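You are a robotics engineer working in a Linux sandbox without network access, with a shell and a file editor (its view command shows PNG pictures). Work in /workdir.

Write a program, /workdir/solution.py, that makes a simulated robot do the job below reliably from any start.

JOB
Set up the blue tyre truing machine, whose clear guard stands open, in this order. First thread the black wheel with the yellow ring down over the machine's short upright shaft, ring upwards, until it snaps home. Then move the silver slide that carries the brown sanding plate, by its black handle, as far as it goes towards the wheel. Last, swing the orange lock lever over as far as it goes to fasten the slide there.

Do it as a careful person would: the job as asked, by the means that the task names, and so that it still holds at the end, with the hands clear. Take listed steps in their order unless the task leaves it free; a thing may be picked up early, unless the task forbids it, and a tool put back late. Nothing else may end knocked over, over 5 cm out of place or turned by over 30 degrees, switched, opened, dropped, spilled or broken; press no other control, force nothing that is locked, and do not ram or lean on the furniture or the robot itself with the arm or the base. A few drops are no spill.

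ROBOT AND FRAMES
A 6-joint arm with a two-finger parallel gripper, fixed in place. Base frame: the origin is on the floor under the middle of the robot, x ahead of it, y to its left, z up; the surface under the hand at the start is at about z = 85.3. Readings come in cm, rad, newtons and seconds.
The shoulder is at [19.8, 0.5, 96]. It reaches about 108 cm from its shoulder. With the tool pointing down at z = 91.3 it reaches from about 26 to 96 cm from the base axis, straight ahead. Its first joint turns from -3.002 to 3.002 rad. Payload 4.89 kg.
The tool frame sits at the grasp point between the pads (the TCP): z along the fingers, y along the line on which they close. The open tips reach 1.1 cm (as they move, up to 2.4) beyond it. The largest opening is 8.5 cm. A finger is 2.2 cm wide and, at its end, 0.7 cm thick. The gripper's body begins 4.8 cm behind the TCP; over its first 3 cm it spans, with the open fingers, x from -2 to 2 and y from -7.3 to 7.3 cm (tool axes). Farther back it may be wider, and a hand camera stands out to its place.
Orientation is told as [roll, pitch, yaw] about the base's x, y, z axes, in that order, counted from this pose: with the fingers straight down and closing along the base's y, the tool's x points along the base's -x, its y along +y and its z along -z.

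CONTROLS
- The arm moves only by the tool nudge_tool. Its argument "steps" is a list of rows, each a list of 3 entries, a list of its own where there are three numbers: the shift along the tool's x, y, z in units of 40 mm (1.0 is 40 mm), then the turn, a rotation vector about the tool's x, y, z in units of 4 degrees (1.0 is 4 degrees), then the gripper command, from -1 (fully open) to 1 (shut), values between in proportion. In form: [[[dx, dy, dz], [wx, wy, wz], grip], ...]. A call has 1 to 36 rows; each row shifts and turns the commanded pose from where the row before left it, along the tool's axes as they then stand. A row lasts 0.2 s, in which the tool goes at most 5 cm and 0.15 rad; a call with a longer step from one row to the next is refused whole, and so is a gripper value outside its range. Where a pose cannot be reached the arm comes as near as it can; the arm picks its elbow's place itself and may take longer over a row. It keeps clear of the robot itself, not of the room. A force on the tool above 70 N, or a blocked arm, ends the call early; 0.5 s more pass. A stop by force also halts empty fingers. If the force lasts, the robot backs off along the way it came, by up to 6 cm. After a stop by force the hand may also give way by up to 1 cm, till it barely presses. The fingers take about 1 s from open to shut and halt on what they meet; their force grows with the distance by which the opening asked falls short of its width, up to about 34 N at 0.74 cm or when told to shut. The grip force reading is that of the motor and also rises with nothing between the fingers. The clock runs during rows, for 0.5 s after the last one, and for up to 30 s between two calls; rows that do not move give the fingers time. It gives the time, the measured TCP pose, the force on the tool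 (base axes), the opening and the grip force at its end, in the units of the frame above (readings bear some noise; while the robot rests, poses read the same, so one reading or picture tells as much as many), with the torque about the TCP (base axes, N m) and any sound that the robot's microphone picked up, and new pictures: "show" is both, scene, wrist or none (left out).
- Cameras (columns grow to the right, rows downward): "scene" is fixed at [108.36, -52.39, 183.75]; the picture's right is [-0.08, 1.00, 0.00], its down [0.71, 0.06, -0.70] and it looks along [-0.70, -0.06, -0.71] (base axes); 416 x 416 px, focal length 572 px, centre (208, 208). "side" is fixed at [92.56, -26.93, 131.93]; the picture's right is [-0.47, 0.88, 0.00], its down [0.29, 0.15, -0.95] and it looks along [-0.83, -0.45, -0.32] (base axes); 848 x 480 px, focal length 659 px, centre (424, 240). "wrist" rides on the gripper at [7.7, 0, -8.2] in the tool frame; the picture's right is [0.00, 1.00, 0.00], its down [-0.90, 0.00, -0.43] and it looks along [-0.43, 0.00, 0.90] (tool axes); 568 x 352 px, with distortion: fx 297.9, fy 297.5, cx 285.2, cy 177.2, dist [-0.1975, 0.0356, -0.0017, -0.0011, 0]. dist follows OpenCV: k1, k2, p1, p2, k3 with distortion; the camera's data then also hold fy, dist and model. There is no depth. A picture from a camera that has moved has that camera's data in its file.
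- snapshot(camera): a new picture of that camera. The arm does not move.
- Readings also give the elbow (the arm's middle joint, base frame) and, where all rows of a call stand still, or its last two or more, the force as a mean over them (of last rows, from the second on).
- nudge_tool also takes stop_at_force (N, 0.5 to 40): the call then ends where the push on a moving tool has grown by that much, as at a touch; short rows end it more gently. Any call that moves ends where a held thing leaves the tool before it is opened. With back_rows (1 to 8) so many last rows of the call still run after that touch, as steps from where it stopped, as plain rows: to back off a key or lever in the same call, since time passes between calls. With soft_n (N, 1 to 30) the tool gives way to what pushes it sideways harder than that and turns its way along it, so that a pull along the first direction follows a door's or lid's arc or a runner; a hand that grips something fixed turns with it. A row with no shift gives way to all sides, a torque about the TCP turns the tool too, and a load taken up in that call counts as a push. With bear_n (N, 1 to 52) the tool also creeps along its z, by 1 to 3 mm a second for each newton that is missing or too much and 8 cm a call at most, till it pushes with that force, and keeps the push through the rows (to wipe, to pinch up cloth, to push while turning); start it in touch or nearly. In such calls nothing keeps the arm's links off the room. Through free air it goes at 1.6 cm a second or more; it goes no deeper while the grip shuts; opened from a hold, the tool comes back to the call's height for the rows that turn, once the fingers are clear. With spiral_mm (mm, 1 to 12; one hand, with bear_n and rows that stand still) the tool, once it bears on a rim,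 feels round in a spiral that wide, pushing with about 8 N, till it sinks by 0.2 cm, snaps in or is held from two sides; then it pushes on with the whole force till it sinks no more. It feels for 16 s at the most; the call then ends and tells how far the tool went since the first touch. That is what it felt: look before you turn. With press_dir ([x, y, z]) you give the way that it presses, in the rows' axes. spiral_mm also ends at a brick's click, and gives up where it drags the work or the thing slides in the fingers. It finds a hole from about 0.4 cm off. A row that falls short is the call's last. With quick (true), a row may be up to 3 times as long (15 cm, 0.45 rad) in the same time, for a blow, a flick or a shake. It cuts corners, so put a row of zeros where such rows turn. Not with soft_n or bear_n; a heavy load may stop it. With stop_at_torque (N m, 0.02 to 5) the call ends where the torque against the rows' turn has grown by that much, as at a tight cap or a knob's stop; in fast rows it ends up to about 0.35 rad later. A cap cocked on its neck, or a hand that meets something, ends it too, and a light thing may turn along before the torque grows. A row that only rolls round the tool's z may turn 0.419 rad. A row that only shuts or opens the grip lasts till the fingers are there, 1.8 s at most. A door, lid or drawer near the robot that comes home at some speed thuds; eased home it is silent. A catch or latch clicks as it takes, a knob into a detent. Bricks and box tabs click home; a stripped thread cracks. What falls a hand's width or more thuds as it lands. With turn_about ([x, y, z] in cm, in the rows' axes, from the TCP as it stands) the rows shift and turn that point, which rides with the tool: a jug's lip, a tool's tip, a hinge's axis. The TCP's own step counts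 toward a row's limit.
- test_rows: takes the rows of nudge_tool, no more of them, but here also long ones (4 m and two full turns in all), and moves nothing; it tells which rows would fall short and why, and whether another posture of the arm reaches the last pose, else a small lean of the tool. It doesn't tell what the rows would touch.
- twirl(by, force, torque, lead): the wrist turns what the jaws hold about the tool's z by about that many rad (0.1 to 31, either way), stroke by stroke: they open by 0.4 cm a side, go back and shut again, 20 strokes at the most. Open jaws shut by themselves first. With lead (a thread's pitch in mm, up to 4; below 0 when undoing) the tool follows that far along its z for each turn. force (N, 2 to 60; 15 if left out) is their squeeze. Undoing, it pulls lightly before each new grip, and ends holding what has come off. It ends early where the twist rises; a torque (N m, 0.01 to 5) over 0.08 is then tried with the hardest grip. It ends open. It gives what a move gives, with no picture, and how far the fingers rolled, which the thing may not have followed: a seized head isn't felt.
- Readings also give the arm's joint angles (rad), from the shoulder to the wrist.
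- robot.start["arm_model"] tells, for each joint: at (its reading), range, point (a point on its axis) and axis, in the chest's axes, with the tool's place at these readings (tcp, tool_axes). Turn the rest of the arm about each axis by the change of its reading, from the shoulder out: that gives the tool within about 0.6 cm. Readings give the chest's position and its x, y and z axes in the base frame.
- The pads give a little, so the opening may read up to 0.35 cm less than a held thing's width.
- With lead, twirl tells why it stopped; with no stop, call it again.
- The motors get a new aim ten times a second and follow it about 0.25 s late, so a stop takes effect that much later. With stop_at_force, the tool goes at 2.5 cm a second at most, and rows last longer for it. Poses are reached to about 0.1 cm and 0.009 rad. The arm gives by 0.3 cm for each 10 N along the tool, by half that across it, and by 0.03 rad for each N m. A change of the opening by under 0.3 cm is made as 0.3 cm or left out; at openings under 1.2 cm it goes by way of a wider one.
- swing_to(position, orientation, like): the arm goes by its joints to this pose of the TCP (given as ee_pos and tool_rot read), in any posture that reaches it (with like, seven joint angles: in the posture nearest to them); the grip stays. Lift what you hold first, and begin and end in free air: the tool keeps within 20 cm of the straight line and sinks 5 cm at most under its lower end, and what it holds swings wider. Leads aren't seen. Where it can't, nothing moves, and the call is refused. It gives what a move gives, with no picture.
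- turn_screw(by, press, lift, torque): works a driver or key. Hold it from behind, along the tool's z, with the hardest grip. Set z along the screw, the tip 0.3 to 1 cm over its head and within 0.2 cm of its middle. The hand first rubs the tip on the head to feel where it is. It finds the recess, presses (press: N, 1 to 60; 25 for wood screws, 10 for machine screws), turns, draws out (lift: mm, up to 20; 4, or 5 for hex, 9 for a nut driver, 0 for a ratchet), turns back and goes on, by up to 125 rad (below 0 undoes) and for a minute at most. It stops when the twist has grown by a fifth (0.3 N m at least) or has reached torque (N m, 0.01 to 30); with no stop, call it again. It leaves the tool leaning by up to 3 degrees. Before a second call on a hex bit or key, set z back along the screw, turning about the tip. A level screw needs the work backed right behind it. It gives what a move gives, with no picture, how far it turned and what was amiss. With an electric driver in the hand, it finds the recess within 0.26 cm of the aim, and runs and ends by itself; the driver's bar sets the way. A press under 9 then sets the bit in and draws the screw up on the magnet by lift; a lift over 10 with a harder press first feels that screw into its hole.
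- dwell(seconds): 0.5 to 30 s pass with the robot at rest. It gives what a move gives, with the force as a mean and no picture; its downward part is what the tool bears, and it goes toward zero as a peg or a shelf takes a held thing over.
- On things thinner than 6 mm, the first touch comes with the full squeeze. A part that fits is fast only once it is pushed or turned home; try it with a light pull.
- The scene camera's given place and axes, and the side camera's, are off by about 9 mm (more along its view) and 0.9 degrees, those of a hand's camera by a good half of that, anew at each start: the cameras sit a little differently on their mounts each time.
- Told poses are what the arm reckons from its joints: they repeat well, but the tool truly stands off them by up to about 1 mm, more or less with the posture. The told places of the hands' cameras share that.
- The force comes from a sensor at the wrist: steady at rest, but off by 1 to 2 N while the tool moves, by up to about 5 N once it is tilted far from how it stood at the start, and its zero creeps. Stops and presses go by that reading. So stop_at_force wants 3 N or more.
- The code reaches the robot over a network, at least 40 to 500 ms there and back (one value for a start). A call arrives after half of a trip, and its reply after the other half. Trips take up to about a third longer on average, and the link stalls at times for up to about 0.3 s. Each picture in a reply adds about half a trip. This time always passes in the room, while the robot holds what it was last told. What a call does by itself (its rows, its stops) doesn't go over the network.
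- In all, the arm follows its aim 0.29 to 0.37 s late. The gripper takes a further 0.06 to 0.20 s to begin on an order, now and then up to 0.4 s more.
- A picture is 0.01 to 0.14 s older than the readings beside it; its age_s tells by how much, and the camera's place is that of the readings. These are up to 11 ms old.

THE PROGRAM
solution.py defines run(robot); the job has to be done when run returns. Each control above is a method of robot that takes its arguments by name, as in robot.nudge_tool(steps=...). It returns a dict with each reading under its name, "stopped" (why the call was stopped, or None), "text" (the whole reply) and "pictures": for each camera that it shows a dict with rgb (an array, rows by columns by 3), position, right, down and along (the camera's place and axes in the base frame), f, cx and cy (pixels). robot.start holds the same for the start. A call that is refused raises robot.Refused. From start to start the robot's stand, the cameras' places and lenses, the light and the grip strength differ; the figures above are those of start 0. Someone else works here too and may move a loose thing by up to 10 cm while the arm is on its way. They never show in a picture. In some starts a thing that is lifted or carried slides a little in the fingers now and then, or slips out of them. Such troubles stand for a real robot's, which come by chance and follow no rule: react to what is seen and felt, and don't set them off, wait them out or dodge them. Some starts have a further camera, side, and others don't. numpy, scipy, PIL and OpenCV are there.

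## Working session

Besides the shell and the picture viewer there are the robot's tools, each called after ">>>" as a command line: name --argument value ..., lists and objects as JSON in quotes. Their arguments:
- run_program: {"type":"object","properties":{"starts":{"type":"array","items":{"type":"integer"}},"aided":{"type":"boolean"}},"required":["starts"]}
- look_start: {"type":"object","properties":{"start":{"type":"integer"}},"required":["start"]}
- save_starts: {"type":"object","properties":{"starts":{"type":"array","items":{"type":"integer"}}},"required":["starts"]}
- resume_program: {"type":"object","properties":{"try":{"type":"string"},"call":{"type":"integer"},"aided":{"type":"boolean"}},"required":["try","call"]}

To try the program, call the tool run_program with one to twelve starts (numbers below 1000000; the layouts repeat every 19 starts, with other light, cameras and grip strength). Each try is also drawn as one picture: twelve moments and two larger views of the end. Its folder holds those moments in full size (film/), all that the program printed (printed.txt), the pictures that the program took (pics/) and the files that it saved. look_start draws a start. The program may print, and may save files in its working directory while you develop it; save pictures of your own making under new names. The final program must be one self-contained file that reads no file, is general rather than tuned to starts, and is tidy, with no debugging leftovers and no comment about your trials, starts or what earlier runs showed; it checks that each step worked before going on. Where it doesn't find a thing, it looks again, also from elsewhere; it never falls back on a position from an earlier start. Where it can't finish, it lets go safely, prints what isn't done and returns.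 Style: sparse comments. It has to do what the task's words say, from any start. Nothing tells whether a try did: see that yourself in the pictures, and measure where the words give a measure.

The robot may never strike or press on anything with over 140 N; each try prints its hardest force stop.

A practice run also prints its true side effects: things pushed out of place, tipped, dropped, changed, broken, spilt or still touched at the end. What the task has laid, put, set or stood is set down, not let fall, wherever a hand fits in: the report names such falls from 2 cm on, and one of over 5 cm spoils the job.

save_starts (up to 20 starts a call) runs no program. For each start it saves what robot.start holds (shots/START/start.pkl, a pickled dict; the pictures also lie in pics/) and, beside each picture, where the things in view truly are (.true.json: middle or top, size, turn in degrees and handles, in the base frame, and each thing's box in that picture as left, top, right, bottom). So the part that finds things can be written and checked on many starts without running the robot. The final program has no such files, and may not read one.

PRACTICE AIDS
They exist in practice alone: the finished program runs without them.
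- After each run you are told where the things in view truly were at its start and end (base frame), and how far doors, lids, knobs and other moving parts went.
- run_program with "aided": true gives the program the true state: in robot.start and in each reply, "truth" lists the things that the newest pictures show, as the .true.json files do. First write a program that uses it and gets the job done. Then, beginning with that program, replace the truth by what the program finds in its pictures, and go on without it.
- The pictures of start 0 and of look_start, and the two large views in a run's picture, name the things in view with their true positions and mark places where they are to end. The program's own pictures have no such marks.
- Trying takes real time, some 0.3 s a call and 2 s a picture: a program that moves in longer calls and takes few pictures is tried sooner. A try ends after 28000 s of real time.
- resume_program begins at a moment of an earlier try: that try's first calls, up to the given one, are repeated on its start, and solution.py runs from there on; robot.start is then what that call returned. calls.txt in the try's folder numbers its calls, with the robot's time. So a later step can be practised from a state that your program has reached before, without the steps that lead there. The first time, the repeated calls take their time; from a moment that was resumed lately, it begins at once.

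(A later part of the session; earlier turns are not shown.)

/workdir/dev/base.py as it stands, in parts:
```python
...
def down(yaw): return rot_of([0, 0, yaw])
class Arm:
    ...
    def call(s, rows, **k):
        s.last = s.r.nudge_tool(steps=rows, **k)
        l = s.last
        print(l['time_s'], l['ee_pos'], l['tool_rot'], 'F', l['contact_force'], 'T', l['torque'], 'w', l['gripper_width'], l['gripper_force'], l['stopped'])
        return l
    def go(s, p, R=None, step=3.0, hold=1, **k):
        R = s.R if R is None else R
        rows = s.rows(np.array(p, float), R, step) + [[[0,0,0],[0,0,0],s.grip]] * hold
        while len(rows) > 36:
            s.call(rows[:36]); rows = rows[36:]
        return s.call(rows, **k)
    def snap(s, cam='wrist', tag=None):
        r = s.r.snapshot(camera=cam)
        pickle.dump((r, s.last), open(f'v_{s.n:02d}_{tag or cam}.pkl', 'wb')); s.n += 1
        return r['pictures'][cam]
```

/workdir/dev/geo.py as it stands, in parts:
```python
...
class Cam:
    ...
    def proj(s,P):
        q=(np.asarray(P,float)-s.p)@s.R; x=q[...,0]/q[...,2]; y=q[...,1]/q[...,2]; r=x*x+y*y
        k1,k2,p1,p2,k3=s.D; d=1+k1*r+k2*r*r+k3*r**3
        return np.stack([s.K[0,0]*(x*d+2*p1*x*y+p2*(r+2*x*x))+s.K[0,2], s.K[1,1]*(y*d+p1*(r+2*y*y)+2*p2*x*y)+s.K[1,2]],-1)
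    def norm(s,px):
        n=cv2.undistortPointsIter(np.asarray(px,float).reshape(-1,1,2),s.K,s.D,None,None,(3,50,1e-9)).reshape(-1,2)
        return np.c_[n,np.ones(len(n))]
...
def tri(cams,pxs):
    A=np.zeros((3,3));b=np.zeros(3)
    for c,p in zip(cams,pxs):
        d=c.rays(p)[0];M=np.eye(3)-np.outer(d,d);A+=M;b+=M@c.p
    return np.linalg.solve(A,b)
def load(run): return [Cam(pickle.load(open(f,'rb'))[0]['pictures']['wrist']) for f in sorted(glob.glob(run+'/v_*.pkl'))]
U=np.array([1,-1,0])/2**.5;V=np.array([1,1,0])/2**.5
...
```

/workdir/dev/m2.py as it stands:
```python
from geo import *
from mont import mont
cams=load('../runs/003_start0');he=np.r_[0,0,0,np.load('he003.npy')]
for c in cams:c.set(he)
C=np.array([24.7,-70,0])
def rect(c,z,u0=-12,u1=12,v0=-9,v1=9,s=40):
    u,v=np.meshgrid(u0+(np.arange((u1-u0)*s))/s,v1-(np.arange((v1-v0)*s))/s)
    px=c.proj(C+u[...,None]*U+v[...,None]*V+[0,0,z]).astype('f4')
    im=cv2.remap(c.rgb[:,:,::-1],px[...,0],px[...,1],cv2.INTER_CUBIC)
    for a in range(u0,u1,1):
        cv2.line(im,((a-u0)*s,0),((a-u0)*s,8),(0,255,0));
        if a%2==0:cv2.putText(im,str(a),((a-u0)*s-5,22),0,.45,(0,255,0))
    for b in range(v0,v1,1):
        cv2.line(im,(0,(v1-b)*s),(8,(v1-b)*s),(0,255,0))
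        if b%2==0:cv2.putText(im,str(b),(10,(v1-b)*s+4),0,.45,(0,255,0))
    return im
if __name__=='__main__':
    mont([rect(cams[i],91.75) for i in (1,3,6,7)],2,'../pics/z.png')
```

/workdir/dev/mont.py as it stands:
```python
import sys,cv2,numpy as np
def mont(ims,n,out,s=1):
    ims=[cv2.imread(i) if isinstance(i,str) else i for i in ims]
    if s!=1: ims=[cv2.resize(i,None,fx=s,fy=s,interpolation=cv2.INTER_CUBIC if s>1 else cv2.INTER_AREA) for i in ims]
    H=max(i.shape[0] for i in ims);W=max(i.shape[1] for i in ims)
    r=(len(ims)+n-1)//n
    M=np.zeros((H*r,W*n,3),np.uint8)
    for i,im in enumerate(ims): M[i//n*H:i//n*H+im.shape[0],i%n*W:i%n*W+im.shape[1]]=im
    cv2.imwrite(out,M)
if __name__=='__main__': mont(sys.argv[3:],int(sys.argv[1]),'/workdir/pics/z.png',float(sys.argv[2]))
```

View /workdir/pics/z.png

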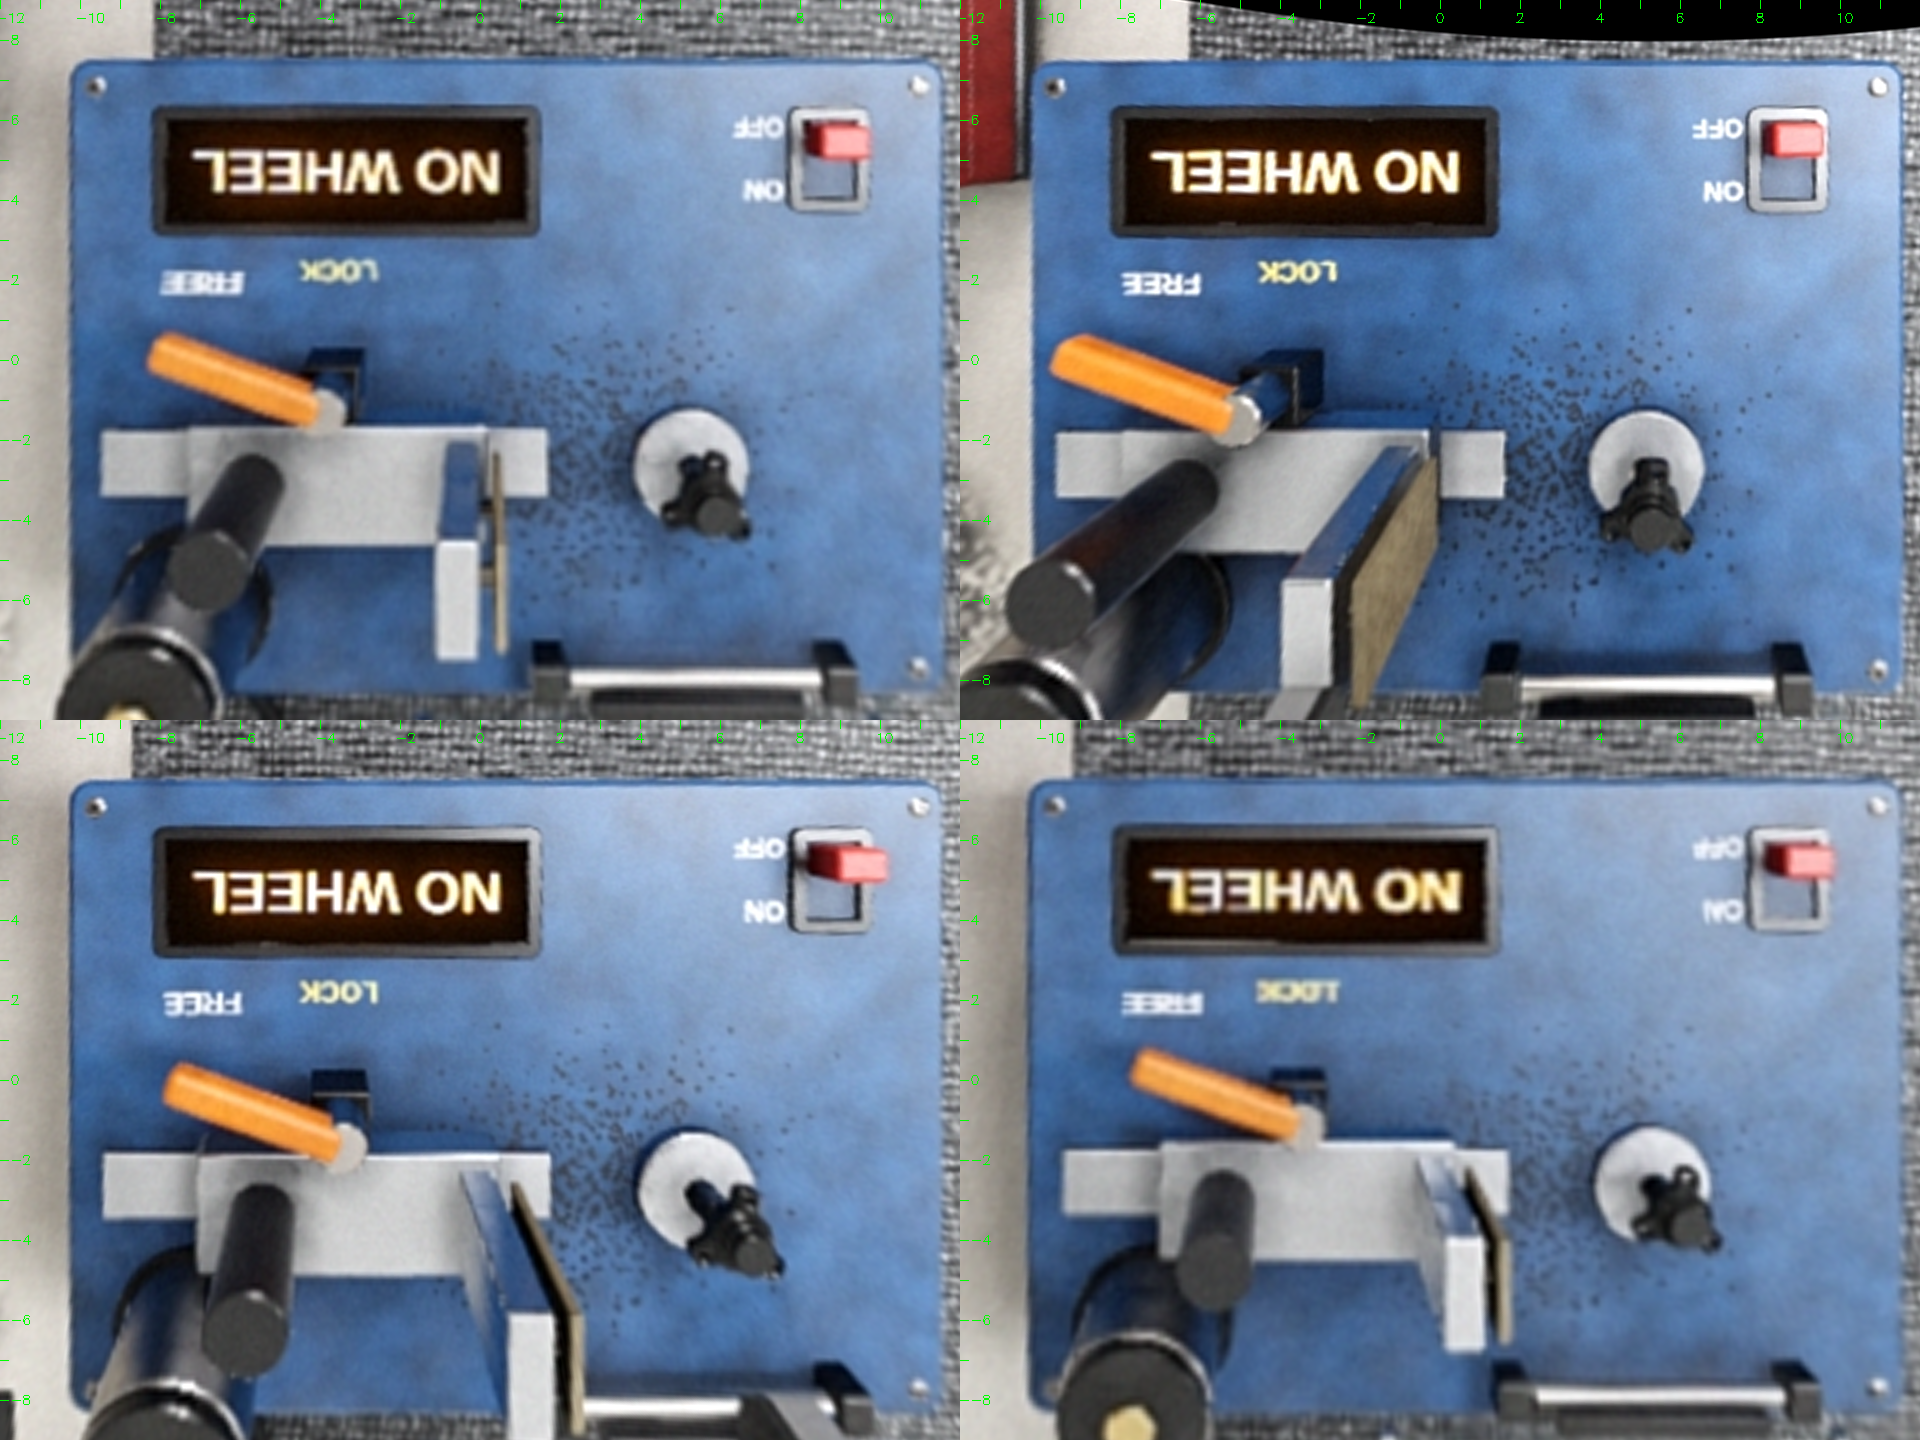

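```bash
cd /workdir/dev; cat > m3.py <<'EOF'
from m2 import *
cs=[cams[i] for i in (1,3,6,7)]
D=dict(screw=[(96,86),(94,86),(96,86),(94,86)],screw2=[(919,86),(919,86),(919,86),(918,86)],flange=[(691,466),(687,467),(695,467),(693,464)],spigot=[(716,515),(698,530),(755,535),(734,507)],handle=[(210,570),(92,603),(245,615),(254,554)],pivot=[(326,411),(278,420),(344,424),(342,405)],tip=[(160,350),(105,357),(176,365),(181,349)],back=[(456,600),(347,632),(533,655),(505,574)],switch=[(843,142),(839,140),(860,145),(852,140)],
 pin=[(671,515),(648,528),(699,535),(686,508)],slidecorner=[(190,427),(163,431),(199,434),(202,422)],railL=[(102,430),(97,431),(103,432),(102,430)],railR=[(547,497),(544,497),(549,498),(548,496)],hingeR=[(842,678),(834,691),(854,690),(841,674)])
for k,v in D.items():
    px=[c.proj(C+(-12+x/40)*U+(9-y/40)*V+[0,0,91.75]) for c,(x,y) in zip(cs,v)]
    X=tri(cs,px);print(k,np.round([(X-C)@U-.69,(X-C)@V+.43,X[2]-91.75],2),np.round([np.linalg.norm(c.proj(X)-p) for c,p in zip(cs,px)],1))
EOF
python3 m3.py
```

```text
screw [-10.3    7.28   0.02] [0.3 0.2 0.3 0.3]
screw2 [ 1.028e+01  7.280e+00 -1.000e-02] [0.1 0.1 0.1 0.2]
flange [ 4.48 -2.01  0.46] [0.2 0.2 0.2 0.1]
spigot [ 4.56 -2.1   2.91] [0.9 1.  0.3 0.3]
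handle [-6.02 -2.06  5.29] [0.7 0.3 0.4 0.4]
pivot [-4.16  0.15  2.79] [0.8 1.1 0.3 0.5]
tip [-7.79  1.46  2.81] [1.  0.7 0.7 0.5]
back [-1.13 -1.94  6.37] [0.8 3.  0.9 0.7]
switch [7.97 5.98 1.24] [0.6 0.7 0.4 0.8]
pin [ 3.56 -2.24  2.64] [0.5 0.3 1.1 0.5]
slidecorner [-7.47 -0.63  1.59] [0.  0.4 0.2 0.3]
railL [-10.07  -1.24   0.23] [0.2 0.1 0.3 0.3]
railR [ 0.96 -2.87  0.26] [0.1 0.2 0.  0. ]
hingeR [ 7.84 -6.78  1.23] [0.9 0.8 0.4 0.6]
```

```bash
cd /workdir; cat dev/base.py - > solution.py <<'EOF'
def run(robot):
    a = Arm(robot)
    U = np.array([1, -1, 0]) / 2**.5; V = np.array([1, 1, 0]) / 2**.5
    C = np.array([24.7, -70, 0])
    P = lambda u, v, z: C + u * U + v * V + [0, 0, z]
    R = down(np.radians(-135))
    Z=np.array([0,0,1.])
    g=lambda w:1-2*w/8.5
    still=lambda n,**k:a.call([[[0,0,0],[0,0,0],a.grip]]*n,**k)
    a.go(P(10,8,112),R)
    W=np.array([50.9,-72.1,0])
    a.go(W+Z*100,R); a.snap()
    a.grip=g(5.8)
    a.go(W+Z*93,R,hold=2); a.snap()
    a.go(W+Z*88.4,R,stop_at_force=8); a.snap(); a.snap('side')
    a.grip=1; still(6); print(a.last['text']); a.snap()
    a.go(W+Z*95,R); a.snap()
    a.go(P(14,8,103),R); 
    a.go(P(4.5,-2,103),R,hold=2); a.snap(); 
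    a.go(P(4.5,-2,99.5),R,hold=2); a.snap(); a.snap('side')
    print([t for t in robot.snapshot(camera='wrist')['truth'] if 'yellow' in t['name']])
    a.go(P(4.5,-2,95),R,stop_at_force=5); print(a.last['text']); a.snap(); a.snap('side')
    print([t for t in robot.snapshot(camera='wrist')['truth'] if 'yellow' in t['name']])
    for F in (8,15,25):
        still(10,bear_n=F); print(a.last['text']); a.snap()
        print([t for t in robot.snapshot(camera='wrist')['truth'] if 'yellow' in t['name']])
    a.snap('side')
EOF
```

```text
(no output)
```

>>> run_program --starts '[0]' --aided true

```text
start 0: the program ran to its end; ended at 36 s after 33 calls; force stops 0; side effects: rear wheel is still touched; truer feed was not taken as far as it goes; truer lock was not taken as far as it goes; picture: runs/004_start0/film.png
truly, at the start (base frame, cm): truer arbor middle [26.5, -74.6, 93.8], turned to 0.0 degrees (shut 0.0, open 360.0); truer feed slide middle [20.7, -68.8, 93.8], slid to 0.0 (shut 0.0, open 2.6); truer feed lock lever middle [21.3, -65.7, 94.2], turned to 0.0 degrees (shut 0.0, open 70.0); tyre warmer lid middle [15.5, -45.3, 93.4], turned to -0.0 degrees (shut 0.0, open 105.0); sprung abrasive plate middle [23.1, -71.2, 95.8], slid to -0.0 (shut 0.0, open 0.3); warmer heat dial middle [19.4, -35.5, 92.5], turned to 0.0 degrees (shut 0.0, open 140.0); tyre warmer middle [17.7, -43.1, 88.9], turned 135.0 degrees; tyre truer middle [24.7, -70.0, 90.9], turned 135.0 degrees; truer power switch middle [34.6, -71.4, 92.4], slid to 0.0 (shut 0.0, open 1.0); truer guard middle [19.0, -81.7, 96.5], turned to 105.0 degrees (shut 0.0, open 105.0); hex driver middle [42.5, -51.7, 93.8], turned 135.0 degrees; hex driver middle [45.0,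 -54.2, 93.8], turned 135.0 degrees; tyre truer plug middle [1.7, -77.5, 94.2], turned 135.0 degrees; hex driver middle [47.6, -56.8, 93.8], turned 135.0 degrees; tyre warmer cord middle [-0.8, -58.3, 86.1]; driver stand middle [46.3, -55.5, 87.6], turned 135.0 degrees
truly, at the end (base frame, cm): truer arbor middle [26.5, -74.6, 93.8], turned to 0.2 degrees (shut 0.0, open 360.0); truer feed slide middle [20.7, -68.8, 93.8], slid to 0.0 (shut 0.0, open 2.6); truer feed lock lever middle [21.3, -65.7, 94.2], turned to 0.0 degrees (shut 0.0, open 70.0); yellow-ringed rear wheel middle [26.5, -74.6, 95.7], turned 149.0 degrees; sprung abrasive plate middle [23.1, -71.2, 95.8], slid to -0.0 (shut 0.0, open 0.3); tyre truer middle [24.7, -70.0, 90.9], turned 135.0 degrees; truer power switch middle [34.6, -71.4, 92.4], slid to 0.0 (shut 0.0, open 1.0); truer guard middle [19.0, -81.7, 96.5], turned to 105.0 degrees (shut 0.0, open 105.0); blue-ringed rear wheel middle [46.0, -67.9, 87.1], turned -175.0 degrees; treaded touring wheel middle [45.0, -86.6, 89.8], turned -162.0 degrees; treaded touring wheel middle [45.0, -86.6, 86.9], turned 175.0 degrees; tyre truer plug middle [1.7, -77.5, 94.2], turned 135.0 degrees; tyre caddy middle [45.8, -90.2, 87.7], turned 102.0 degrees; hex driver middle [45.0, -54.2, 93.8], turned 135.0 degrees; hex driver middle [47.6, -56.8, 93.8], turned 135.0 degrees; treaded touring wheel middle [46.6, -93.8, 89.8], turned 158.0 degrees
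truly, parts that move: truer arbor turns from 0 (shut) to 360 (open) degrees: 0 at the start, 0 to 0.2 on the way, 0.2 at the end; truer feed slide slides from 0 (shut) to 26 (open) mm: 0 at the start, 0 to 0 on the way, 0 at the end; truer feed lock lever turns from 0 (shut) to 70 (open) degrees: 0 at the start, 0 to 0 on the way, 0 at the end; tyre warmer lid turns from 0 (shut) to 105 (open) degrees: -0 at the start, -0 to -0 on the way, -0 at the end; sprung abrasive plate slides from 0 (shut) to 3 (open) mm: -0 at the start, -0 to -0 on the way, -0 at the end; warmer heat dial turns from 0 (shut) to 140 (open) degrees: 0 at the start, 0 to 0 on the way, 0 at the end; truer power switch slides from 0 (shut) to 10 (open) mm: 0 at the start, 0 to 0 on the way, 0 at the end; truer guard turns from 0 (shut) to 105 (open) degrees: 105 at the start, 105 to 105 on the way, 105 at the end
0]]
stopped in row 2: the force on the tool changed by as much as was asked; the commanded pose now lies on the row's line, as far along as the tool got
[{'name': 'yellow-ringed rear wheel', 'centre': [26.5, -74.6, 95.8], 'size': [4.3, 4.3, 3.6], 'yaw': 149.0, 'tilt': 0, 'foot_top_z': [94.0, 97.6]}]
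28.7 [26.5, -74.62, 97.09] [0.002, -0.003, -2.354] F [0.0, 0.9, 7.6] T [-0.02, 0.02, 0.0] w 4.29 32.9 None
time_s: 28.7
ee_pos: [26.5, -74.62, 97.09]
tool_rot: [0.002, -0.003, -2.354]
contact_force: [0.0, 0.9, 7.6]
mean force: [-0.01, 0.79, 6.98]
torque: [-0.02, 0.02, 0.0]
gripper_width: 4.29
gripper_force: 32.9
joint angles: [-1.477, 0.707, 0.0, 1.045, 1.756, 1.573, 0.878]
elbow: [9.3, -27.39, 128.29]
joints allow a turn about the tool's z of: [2.094, -3.84]
chest position: [-0.01, 0.02, 95.99]
chest axes: [[1.0, 0.0, 0.0001], [0.0, 1.0, -0.0002], [-0.0001, 0.0002, 1.0]]
[{'name': 'yellow-ringed rear wheel', 'centre': [26.5, -74.6, 95.8], 'size': [4.3, 4.3, 3.6], 'yaw': 149.0, 'tilt': 0, 'foot_top_z': [94.0, 97.6]}]
31.9 [26.51, -74.62, 97.08] [0.003, -0.003, -2.353] F [0.0, 1.5, 15.1] T [0.05, 0.01, 0.0] w 4.29 33.1 None
time_s: 31.9
ee_pos: [26.51, -74.62, 97.08]
tool_rot: [0.003, -0.003, -2.353]
contact_force: [0.0, 1.5, 15.1]
mean force: [-0.03, 1.58, 14.12]
torque: [0.05, 0.01, 0.0]
gripper_width: 4.29
gripper_force: 33.1
joint angles: [-1.477, 0.707, 0.0, 1.047, 1.759, 1.571, 0.878]
elbow: [9.3, -27.39, 128.29]
joints allow a turn about the tool's z of: [2.094, -3.84]
chest position: [-0.01, 0.04, 95.99]
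chest axes: [[1.0, 0.0, 0.0001], [0.0, 1.0, -0.0004], [-0.0001, 0.0004, 1.0]]
[{'name': 'yellow-ringed rear wheel', 'centre': [26.5, -74.6, 95.8], 'size': [4.3, 4.3, 3.6], 'yaw': 149.0, 'tilt': 0, 'foot_top_z': [94.0, 97.6]}]
35.0 [26.53, -74.57, 96.96] [0.003, -0.005, -2.353] F [3.3, 2.4, 23.9] T [0.12, -0.01, 0.0] w 4.29 33.5 None
time_s: 35.0
ee_pos: [26.53, -74.57, 96.96]
tool_rot: [0.003, -0.005, -2.353]
contact_force: [3.3, 2.4, 23.9]
mean force: [1.57, 2.98, 22.97]
torque: [0.12, -0.01, 0.0]
gripper_width: 4.29
gripper_force: 33.5
joint angles: [-1.475, 0.707, 0.0, 1.051, 1.763, 1.573, 0.878]
elbow: [9.3, -27.39, 128.29]
joints allow a turn about the tool's z of: [2.094, -3.84]
chest position: [-0.01, 0.06, 96.0]
chest axes: [[1.0, 0.0, 0.0002], [0.0, 1.0, -0.0007], [-0.0002, 0.0007, 1.0]]
heard: snap
[{'name': 'yellow-ringed rear wheel', 'centre': [26.5, -74.6, 95.7], 'size': [4.3, 4.3, 3.6], 'yaw': 149.0, 'tilt': 0, 'foot_top_z': [93.9, 97.5]}]
```

```bash
cd /workdir; grep -E '^[0-9]|heard|stopped' runs/004_start0/printed.txt | cut -c1-200; ls runs/004_start0/pics/*.png | xargs -n1 basename | tr '\n' ' '; cat > dev/show.py <<'EOF'
import sys,pickle,glob,cv2
from mont import mont
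run=sys.argv[1]; idx=[int(i) for i in sys.argv[4:]]
fs=sorted(glob.glob(run+'/v_*.pkl')); ims=[]
for i in idx or range(len(fs)):
    d=pickle.load(open(fs[i],'rb'))[0]['pictures']; im=list(d.values())[0]['rgb'][:,:,::-1].copy()
    if im.shape[1]>600: im=im[128:,140:708].copy()
    cv2.putText(im,str(i),(5,25),0,0.8,(0,0,255),2); ims.append(im)
mont(ims,int(sys.argv[2]),'/workdir/pics/z.png',float(sys.argv[3]))
EOF
python3 dev/show.py runs/004_start0 3 1 0 1 2 3 4 6 7 8 9 12 13 14
```

```text
4.8 [37.43, -71.41, 112.0] [-0.003, 0.0, -2.355] F [-0.3, 0.6, 0.2] T [-0.08, -0.03, 0.01] w 8.51 0.0 None
7.1 [50.95, -72.19, 100.07] [0.0, 0.0, -2.361] F [-0.3, 0.5, -0.4] T [-0.05, -0.05, 0.01] w 8.51 0.1 None
9.1 [50.93, -72.11, 93.03] [0.003, -0.003, -2.355] F [0.0, 0.5, -0.8] T [-0.06, 0.0, 0.02] w 5.82 0.0 None
12.0 [50.9, -72.12, 88.46] [-0.003, 0.003, -2.355] F [-0.4, 0.0, 0.2] T [0.02, -0.05, 0.02] w 5.82 0.0 None
15.0 [50.9, -72.13, 88.39] [-0.003, 0.003, -2.355] F [-0.1, 0.1, 0.1] T [0.02, -0.02, 0.02] w 4.32 33.4 None
16.7 [50.88, -72.08, 94.99] [0.002, -0.002, -2.354] F [-0.3, 0.2, -1.0] T [-0.01, -0.04, 0.0] w 4.32 33.5 None
18.8 [40.21, -74.23, 103.0] [-0.002, 0.004, -2.363] F [-0.1, 0.5, -0.4] T [-0.04, -0.01, 0.01] w 4.32 33.7 None
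21.0 [26.44, -74.58, 102.97] [0.003, -0.003, -2.355] F [0.0, 0.1, -0.2] T [0.0, 0.01, 0.01] w 4.32 33.5 None
22.7 [26.46, -74.59, 99.48] [0.0, 0.0, -2.355] F [-0.4, 0.2, -0.5] T [0.0, -0.06, 0.03] w 4.32 33.7 None
25.4 [26.5, -74.62, 97.11] [0.0, -0.002, -2.355] F [-0.1, 0.2, 0.7] T [-0.01, -0.03, 0.0] w 4.29 32.9 stopped in row 2: the force on the tool changed by as much as was asked; the commanded pose now li
stopped in row 2: the force on the tool changed by as much as was asked; the commanded pose now lies on the row's line, as far along as the tool got
28.7 [26.5, -74.62, 97.09] [0.002, -0.003, -2.354] F [0.0, 0.9, 7.6] T [-0.02, 0.02, 0.0] w 4.29 32.9 None
31.9 [26.51, -74.62, 97.08] [0.003, -0.003, -2.353] F [0.0, 1.5, 15.1] T [0.05, 0.01, 0.0] w 4.29 33.1 None
35.0 [26.53, -74.57, 96.96] [0.003, -0.005, -2.353] F [3.3, 2.4, 23.9] T [0.12, -0.01, 0.0] w 4.29 33.5 None
heard: snap
000_scene.png 000_side.png 000_wrist.png 004_wrist.png 006_wrist.png 008_wrist.png 010_side.png 012_wrist.png 014_wrist.png 018_wrist.png 020_wrist.png 021_side.png 022_wrist.png 025_wrist.png 026_side.png 027_wrist.png 029_wrist.png 030_wrist.png 033_wrist.png 034_wrist.png 036_wrist.png 037_wrist.png 038_side.png 
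```

View /workdir/pics/z.png

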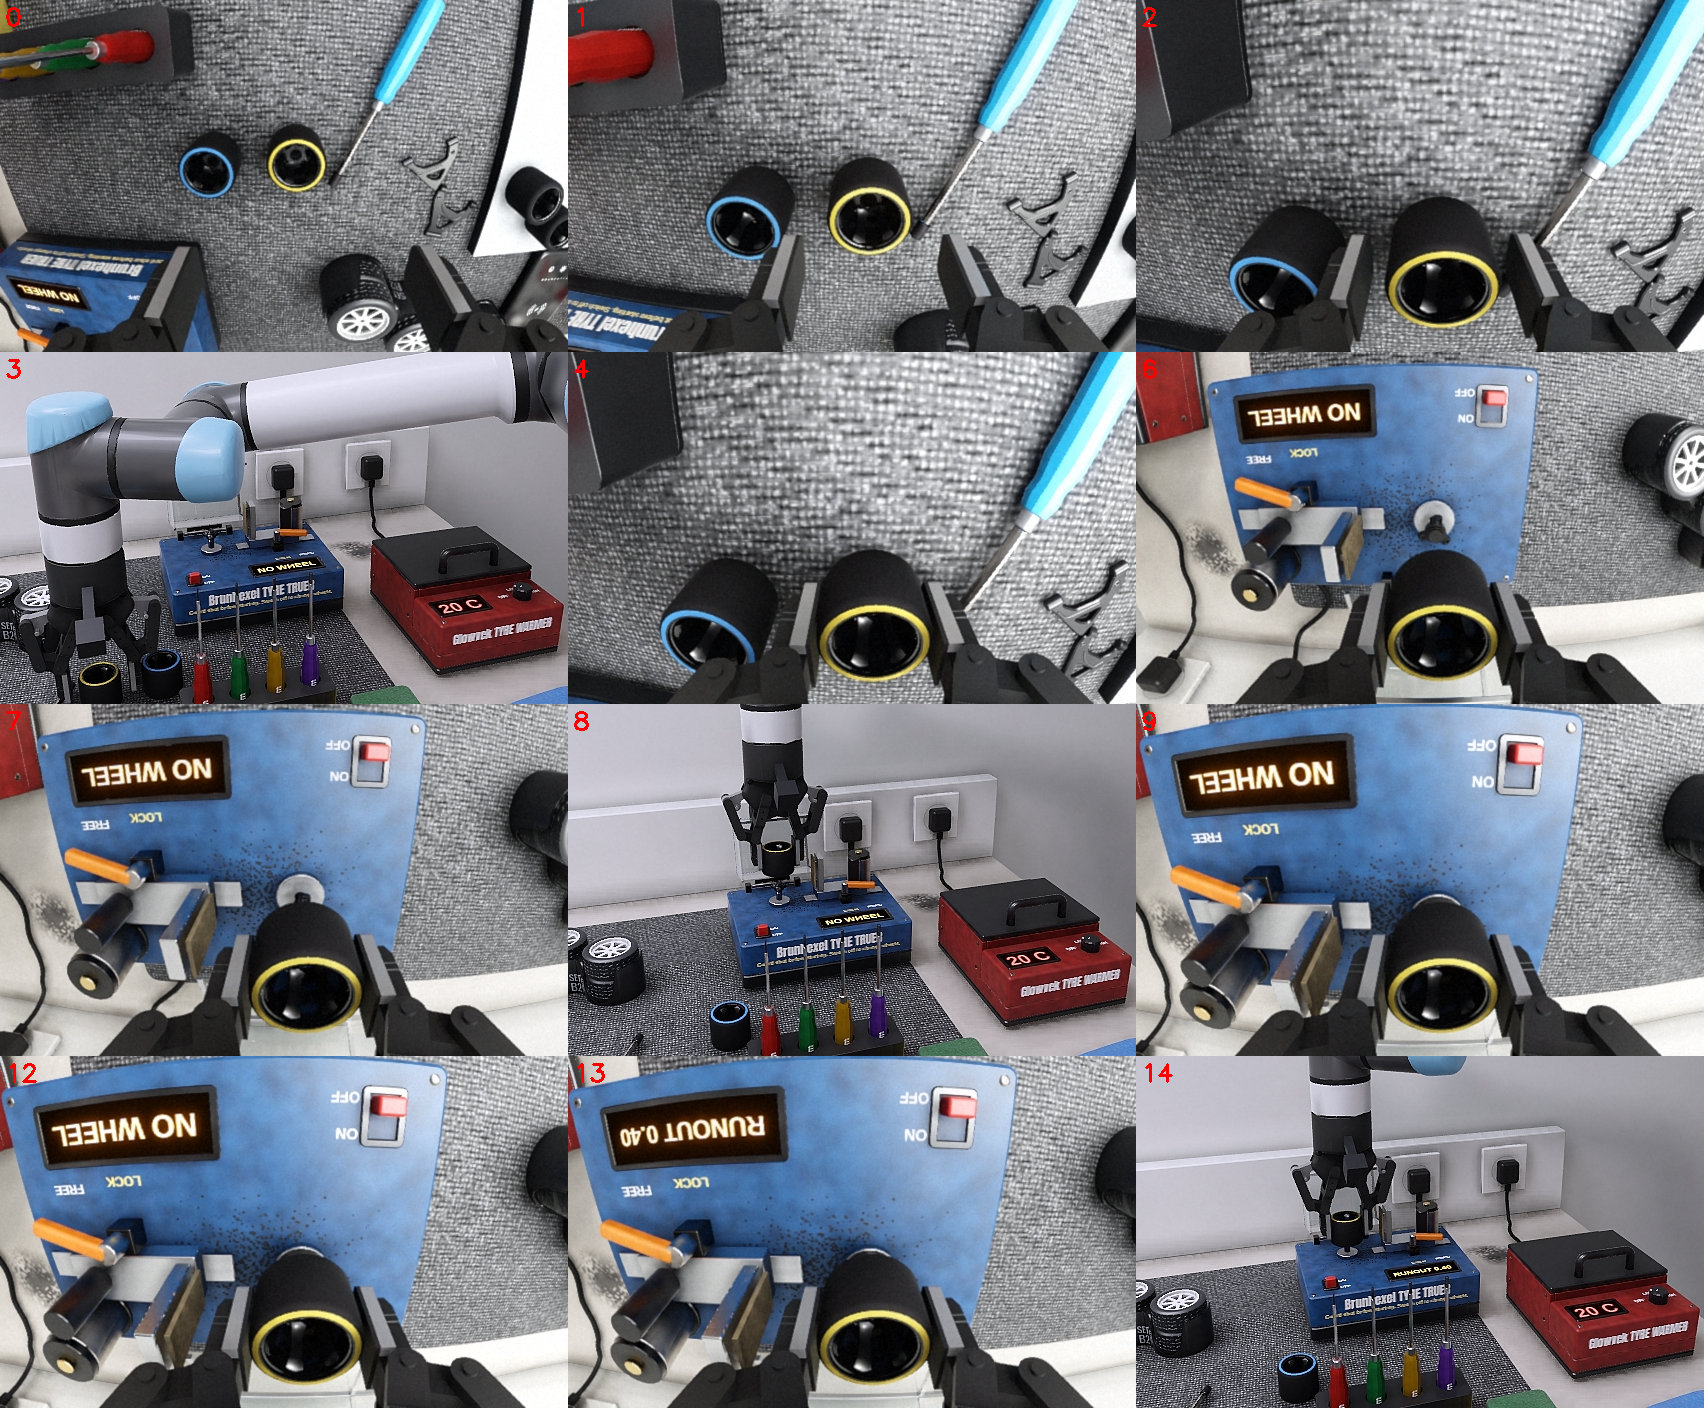

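```bash
cd /workdir; tail -3 runs/004_start0/calls.txt; cat dev/base.py - > solution.py <<'EOF'
def run(robot):
    a = Arm(robot)
    a.grip=1; a.call([[[0,0,0],[0,0,0],a.grip]])
    U = np.array([1, -1, 0]) / 2**.5; V = np.array([1, 1, 0]) / 2**.5
    C = np.array([24.7, -70, 0])
    P = lambda u, v, z: C + u * U + v * V + [0, 0, z]
    R = down(np.radians(-135))
    Z=np.array([0,0,1.])
    g=lambda w:1-2*w/8.5
    still=lambda n,**k:a.call([[[0,0,0],[0,0,0],a.grip]]*n,**k)
    def tr(): print([(t['name'],t['now']) for t in robot.snapshot(camera='wrist')['truth'] if 'feed' in t['name'] or 'abras' in t['name']], [l for l in a.last['text'].split('\n') if 'heard' in l or 'mean' in l])
    a.grip=g(5.5); still(4)
    a.go(P(4.5,-2,103),R); a.snap()
    a.grip=g(3.0)
    a.go(P(-6,-2,103),R,hold=2); a.snap()
    a.go(P(-6,-2,97.4),R,stop_at_force=8); a.snap()
    a.grip=1; still(4); a.snap(); a.snap('side')
    for d in (1,2,2.3,2.5,2.7,2.9,3.1):
        a.go(P(-6+d,-2,97.4),R,hold=3); tr()
        if np.linalg.norm(a.last['contact_force'])>25: break
    a.snap()
    a.grip=g(2.6); still(5); tr()
    a.go(a.p+Z*6,R); tr(); a.snap()
    piv=np.array([-4.17,.2])
    def L(ang,z,r=3.0):
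        t=np.radians(ang); return P(*(piv+r*np.array([np.cos(t),np.sin(t)])),z), down(np.radians(-135+ang-90))
    a.grip=g(2.2)
    a.go(*L(160,102),hold=2); a.snap()
    a.go(*L(160,96.0),stop_at_force=8); a.snap(); a.snap('side')
    a.grip=g(1.3); still(4); tr()
    for ang in (150,135,120,105,95,90,86,82,78,74):
        a.go(*L(ang,96.0),hold=3); tr()
        if np.linalg.norm(a.last['contact_force'])>18: break
    a.snap()
    a.grip=g(2.6); still(5); tr()
    a.go(a.p+Z*7); tr(); a.snap(); a.snap('side')
EOF
```

```text
31 35.1 s snapshot
32 35.3 s snapshot
33 35.5 s snapshot
```

>>> resume_program --try "runs/004_start0" --call 33 --aided true

```text
start 0: the program ran to its end; ended at 99 s after 65 calls; force stops 0; side effects: none; picture: runs/005_start0/film.png
truly, at the start (base frame, cm): truer arbor middle [26.5, -74.6, 93.8], turned to 0.0 degrees (shut 0.0, open 360.0); truer feed slide middle [20.7, -68.8, 93.8], slid to 0.0 (shut 0.0, open 2.6); truer feed lock lever middle [21.3, -65.7, 94.2], turned to 0.0 degrees (shut 0.0, open 70.0); tyre warmer lid middle [15.5, -45.3, 93.4], turned to -0.0 degrees (shut 0.0, open 105.0); sprung abrasive plate middle [23.1, -71.2, 95.8], slid to -0.0 (shut 0.0, open 0.3); warmer heat dial middle [19.4, -35.5, 92.5], turned to 0.0 degrees (shut 0.0, open 140.0); tyre warmer middle [17.7, -43.1, 88.9], turned 135.0 degrees; tyre truer middle [24.7, -70.0, 90.9], turned 135.0 degrees; truer power switch middle [34.6, -71.4, 92.4], slid to 0.0 (shut 0.0, open 1.0); truer guard middle [19.0, -81.7, 96.5], turned to 105.0 degrees (shut 0.0, open 105.0); hex driver middle [42.5, -51.7, 93.8], turned 135.0 degrees; hex driver middle [45.0, -54.2, 93.8], turned 135.0 degrees; tyre truer plug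 middle [1.7, -77.5, 94.2], turned 135.0 degrees; hex driver middle [47.6, -56.8, 93.8], turned 135.0 degrees; tyre warmer cord middle [-0.8, -58.3, 86.1]; driver stand middle [46.3, -55.5, 87.6], turned 135.0 degrees
truly, at the end (base frame, cm): truer arbor middle [26.6, -74.9, 93.8], turned to 0.8 degrees (shut 0.0, open 360.0); truer feed slide middle [22.6, -70.8, 93.8], slid to 2.59 (shut 0.0, open 2.6); truer feed lock lever middle [23.0, -66.2, 94.2], turned to 70.0 degrees (shut 0.0, open 70.0); sprung abrasive plate middle [25.1, -73.3, 95.8], slid to 0.05 (shut 0.0, open 0.3); yellow-ringed rear wheel middle [26.6, -74.9, 95.7], turned 150.0 degrees; tyre truer middle [24.9, -70.3, 90.9], turned 135.0 degrees; truer power switch middle [34.8, -71.7, 92.4], slid to 0.0 (shut 0.0, open 1.0); truer guard middle [19.1, -81.9, 96.5], turned to 105.0 degrees (shut 0.0, open 105.0); tyre warmer lid middle [15.5, -45.3, 93.4], turned to -0.0 degrees (shut 0.0, open 105.0); tyre truer cord middle [7.3, -74.8, 86.7]; hex driver middle [42.5, -51.7, 93.8], turned 135.0 degrees; hex driver middle [45.0, -54.2, 93.8], turned 135.0 degrees; blue-ringed rear wheel middle [46.0, -67.9, 87.1], turned -175.0 degrees; tyre truer plug middle [1.7, -77.5, 94.2], turned 135.0 degrees; hex driver middle [47.6, -56.8, 93.8], turned 135.0 degrees; driver stand middle [46.3, -55.5, 87.6], turned 135.0 degrees
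truly, parts that move: truer arbor turns from 0 (shut) to 360 (open) degrees: 0 at the start, 0 to 0.8 on the way, 0.8 at the end; truer feed slide slides from 0 (shut) to 26 (open) mm: 0 at the start, 0 to 26 on the way, 25.9 at the end; truer feed lock lever turns from 0 (shut) to 70 (open) degrees: 0 at the start, 0 to 70 on the way, 70 at the end; tyre warmer lid turns from 0 (shut) to 105 (open) degrees: -0 at the start, -0 to -0 on the way, -0 at the end; sprung abrasive plate slides from 0 (shut) to 3 (open) mm: -0 at the start, -0 to 0.6 on the way, 0.5 at the end; warmer heat dial turns from 0 (shut) to 140 (open) degrees: 0 at the start, 0 to 0 on the way, 0 at the end; truer power switch slides from 0 (shut) to 10 (open) mm: 0 at the start, 0 to 0 on the way, 0 at the end; truer guard turns from 0 (shut) to 105 (open) degrees: 105 at the start, 105 to 105 on the way, 105 at the end
ruer feed slide', 2.59), ('truer feed lock lever', 23.5), ('sprung abrasive plate', 0.05)] ['mean force: [-1.18, -0.13, -0.22]']
80.5 [22.67, -64.03, 95.96] [0.002, 0.002, -1.831] F [-1.3, 0.3, -0.1] T [-0.07, -0.09, -0.01] w 1.34 0.7 None
[('truer feed slide', 2.59), ('truer feed lock lever', 38.2), ('sprung abrasive plate', 0.05)] ['mean force: [-1.46, -0.01, -0.1]']
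82.7 [23.43, -64.37, 96.0] [0.0, 0.004, -2.096] F [-0.9, 0.9, 0.3] T [0.05, -0.03, 0.0] w 1.34 0.6 None
[('truer feed slide', 2.59), ('truer feed lock lever', 52.6), ('sprung abrasive plate', 0.05)] ['mean force: [-1.21, 0.88, -0.21]']
84.6 [23.81, -64.58, 95.98] [0.0, 0.004, -2.269] F [-1.6, 1.5, -0.4] T [-0.05, -0.13, 0.01] w 1.34 0.3 None
[('truer feed slide', 2.59), ('truer feed lock lever', 60.4), ('sprung abrasive plate', 0.05)] ['mean force: [-1.55, 1.17, -0.03]']
86.4 [24.0, -64.78, 95.99] [-0.002, -0.009, -2.353] F [-1.2, 0.8, 0.2] T [0.0, -0.03, 0.01] w 1.34 0.9 None
[('truer feed slide', 2.59), ('truer feed lock lever', 65.2), ('sprung abrasive plate', 0.05)] ['mean force: [-1.14, 1.06, -0.11]']
88.1 [24.18, -64.97, 95.98] [0.003, -0.002, -2.429] F [-0.6, 0.4, -0.7] T [-0.05, -0.06, 0.01] w 1.34 0.5 None
[('truer feed slide', 2.59), ('truer feed lock lever', 70.0), ('sprung abrasive plate', 0.05)] ['mean force: [-1.2, 0.69, -0.38]']
89.8 [24.16, -65.02, 95.99] [-0.009, 0.003, -2.494] F [-3.3, 2.5, 0.0] T [0.05, 0.04, 0.02] w 1.41 2.0 None
[('truer feed slide', 2.59), ('truer feed lock lever', 70.0), ('sprung abrasive plate', 0.05)] ['mean force: [-3.61, 2.62, -0.14]']
91.6 [24.17, -65.08, 96.0] [-0.009, 0.002, -2.559] F [-9.9, 10.8, 0.9] T [0.15, 0.14, 0.11] w 1.57 7.1 None
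[('truer feed slide', 2.59), ('truer feed lock lever', 70.0), ('sprung abrasive plate', 0.05)] ['mean force: [-9.66, 10.51, 1.05]']
93.3 [24.44, -65.15, 95.99] [-0.008, 0.0, -2.635] F [-13.0, 20.2, 1.8] T [0.35, 0.18, 0.15] w 1.6 11.4 None
[('truer feed slide', 2.59), ('truer feed lock lever', 70.0), ('sprung abrasive plate', 0.05)] ['mean force: [-13.98, 19.76, 1.93]']
96.5 [24.37, -64.99, 95.99] [-0.016, 0.0, -2.636] F [-0.6, 0.3, -0.1] T [0.0, -0.11, -0.01] w 2.62 0.1 None
[('truer feed slide', 2.59), ('truer feed lock lever', 70.0), ('sprung abrasive plate', 0.05)] ['mean force: [-0.33, 0.06, -0.14]']
98.2 [24.76, -65.53, 103.05] [0.016, 0.003, -2.642] F [-0.2, 0.1, -1.0] T [0.01, -0.04, -0.02] w 2.62 0.1 None
[('truer feed slide', 2.59), ('truer feed lock lever', 70.0), ('sprung abrasive plate', 0.05)] []
```

```bash
cd /workdir; cut -c1-170 runs/005_start0/printed.txt | head -36;  python3 dev/show.py runs/005_start0 3 1 
```

```text
36.5 [26.56, -74.57, 96.95] [0.004, -0.005, -2.353] F [2.1, 3.2, 24.9] T [0.16, -0.04, 0.01] w 4.29 33.5 None
39.3 [26.56, -74.57, 96.96] [0.004, -0.005, -2.353] F [-0.2, -0.2, 0.4] T [0.06, -0.04, 0.01] w 5.47 0.0 None
40.9 [26.39, -74.63, 101.65] [-0.002, 0.0, -2.353] F [0.0, 0.4, -0.5] T [-0.03, -0.01, -0.01] w 5.47 0.1 None
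43.0 [19.03, -67.2, 103.02] [-0.005, 0.005, -2.361] F [0.1, 0.0, -0.4] T [0.04, 0.01, -0.01] w 3.01 0.0 None
46.4 [19.12, -67.15, 97.38] [0.0, 0.0, -2.361] F [-0.3, 0.2, -0.1] T [0.01, -0.03, 0.02] w 3.01 0.0 None
48.5 [19.11, -67.16, 97.39] [0.0, 0.0, -2.351] F [0.1, 0.1, 0.8] T [0.18, 0.04, -0.02] w 1.6 33.5 None
50.5 [19.78, -67.85, 97.37] [-0.002, 0.002, -2.358] F [-0.2, 3.0, 0.3] T [0.07, -0.03, 0.1] w 1.6 34.0 None
[('truer feed slide', 0.95), ('truer feed lock lever', 0.0), ('sprung abrasive plate', -0.0)] ['mean force: [-0.74, 3.3, 0.8]']
52.2 [20.39, -68.45, 97.38] [0.0, 0.002, -2.36] F [0.4, 4.1, 0.1] T [0.16, -0.05, 0.0] w 1.6 33.6 None
[('truer feed slide', 1.83), ('truer feed lock lever', 0.0), ('sprung abrasive plate', -0.0)] ['mean force: [0.6, 4.06, -0.15]']
53.9 [20.76, -68.84, 97.39] [0.0, 0.002, -2.36] F [2.5, 5.0, -0.4] T [0.14, -0.08, -0.02] w 1.6 33.7 None
[('truer feed slide', 2.35), ('truer feed lock lever', 0.0), ('sprung abrasive plate', -0.0)] ['mean force: [2.46, 5.86, -0.46]']
55.7 [20.8, -68.89, 97.39] [0.003, 0.004, -2.353] F [2.9, 7.1, -0.3] T [0.04, -0.06, -0.11] w 1.6 33.7 None
[('truer feed slide', 2.43), ('truer feed lock lever', 0.0), ('sprung abrasive plate', -0.0)] ['mean force: [2.77, 6.61, -0.51]']
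57.4 [20.94, -69.02, 97.38] [0.002, 0.0, -2.353] F [1.5, 10.2, -0.5] T [0.06, -0.27, 0.0] w 1.6 33.9 None
[('truer feed slide', 2.6), ('truer feed lock lever', 0.0), ('sprung abrasive plate', 0.06)] ['mean force: [1.61, 9.74, -0.23]']
59.2 [20.95, -69.03, 97.38] [-0.004, 0.002, -2.355] F [-1.7, 17.0, 0.1] T [0.12, -0.16, -0.03] w 1.6 34.1 None
[('truer feed slide', 2.6), ('truer feed lock lever', 0.0), ('sprung abrasive plate', 0.06)] ['mean force: [-1.72, 16.55, -0.24]']
61.0 [20.87, -69.29, 97.36] [-0.01, -0.004, -2.355] F [-11.0, 19.0, -1.0] T [0.1, 0.1, -0.01] w 1.6 33.7 None
[('truer feed slide', 2.6), ('truer feed lock lever', 0.0), ('sprung abrasive plate', 0.06)] ['mean force: [-11.0, 19.48, -0.64]']
63.7 [20.87, -69.38, 97.36] [-0.01, -0.004, -2.355] F [-0.4, 0.9, 0.1] T [-0.11, -0.04, -0.02] w 2.62 0.1 None
[('truer feed slide', 2.6), ('truer feed lock lever', 0.0), ('sprung abrasive plate', 0.06)] ['mean force: [-0.34, 0.89, -0.12]']
65.3 [21.31, -69.73, 103.53] [0.009, -0.009, -2.364] F [-0.2, 0.2, -0.9] T [0.0, -0.02, 0.0] w 2.62 0.0 None
[('truer feed slide', 2.6), ('truer feed lock lever', 0.0), ('sprung abrasive plate', 0.06)] []
68.8 [20.64, -64.16, 101.99] [0.004, -0.003, -1.131] F [-0.3, -0.2, -0.4] T [0.04, -0.05, 0.0] w 2.24 0.1 None
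72.3 [20.56, -64.18, 95.94] [0.004, -0.002, -1.133] F [0.0, 0.6, 0.1] T [-0.05, 0.0, 0.01] w 2.24 0.1 None
74.5 [20.57, -64.18, 95.95] [-0.003, 0.0, -1.133] F [0.1, 0.4, 0.3] T [-0.02, 0.0, 0.01] w 1.31 0.1 None
[('truer feed slide', 2.6), ('truer feed lock lever', 0.0), ('sprung abrasive plate', 0.06)] ['mean force: [-0.1, 0.36, 0.2]']
76.4 [21.11, -64.05, 96.03] [0.005, -0.003, -1.313] F [-1.0, -0.6, -0.1] T [0.05, -0.1, -0.02] w 1.34 0.1 None
[('truer feed slide', 2.59), ('truer feed lock lever', 10.0), ('sprung abrasive plate', 0.06)] ['mean force: [-1.35, -0.1, -0.18]']
78.4 [21.86, -63.86, 96.05] [-0.004, 0.0, -1.571] F [-0.8, 0.0, -0.3] T [-0.02, 0.03, 0.01] w 1.34 0.7 None
[('truer feed slide', 2.59), ('truer feed lock lever', 23.5), ('sprung abrasive plate', 0.05)] ['mean force: [-1.18, -0.13, -0.22]']
80.5 [22.67, -64.03, 95.96] [0.002, 0.002, -1.831] F [-1.3, 0.3, -0.1] T [-0.07, -0.09, -0.01] w 1.34 0.7 None
[('truer feed slide', 2.59), ('truer feed lock lever', 38.2), ('sprung abrasive plate', 0.05)] ['mean force: [-1.46, -0.01, -0.1]']
82.7 [23.43, -64.37, 96.0] [0.0, 0.004, -2.096] F [-0.9, 0.9, 0.3] T [0.05, -0.03, 0.0] w 1.34 0.6 None
[('truer feed slide', 2.59), ('truer feed lock lever', 52.6), ('sprung abrasive plate', 0.05)] ['mean force: [-1.21, 0.88, -0.21]']
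```

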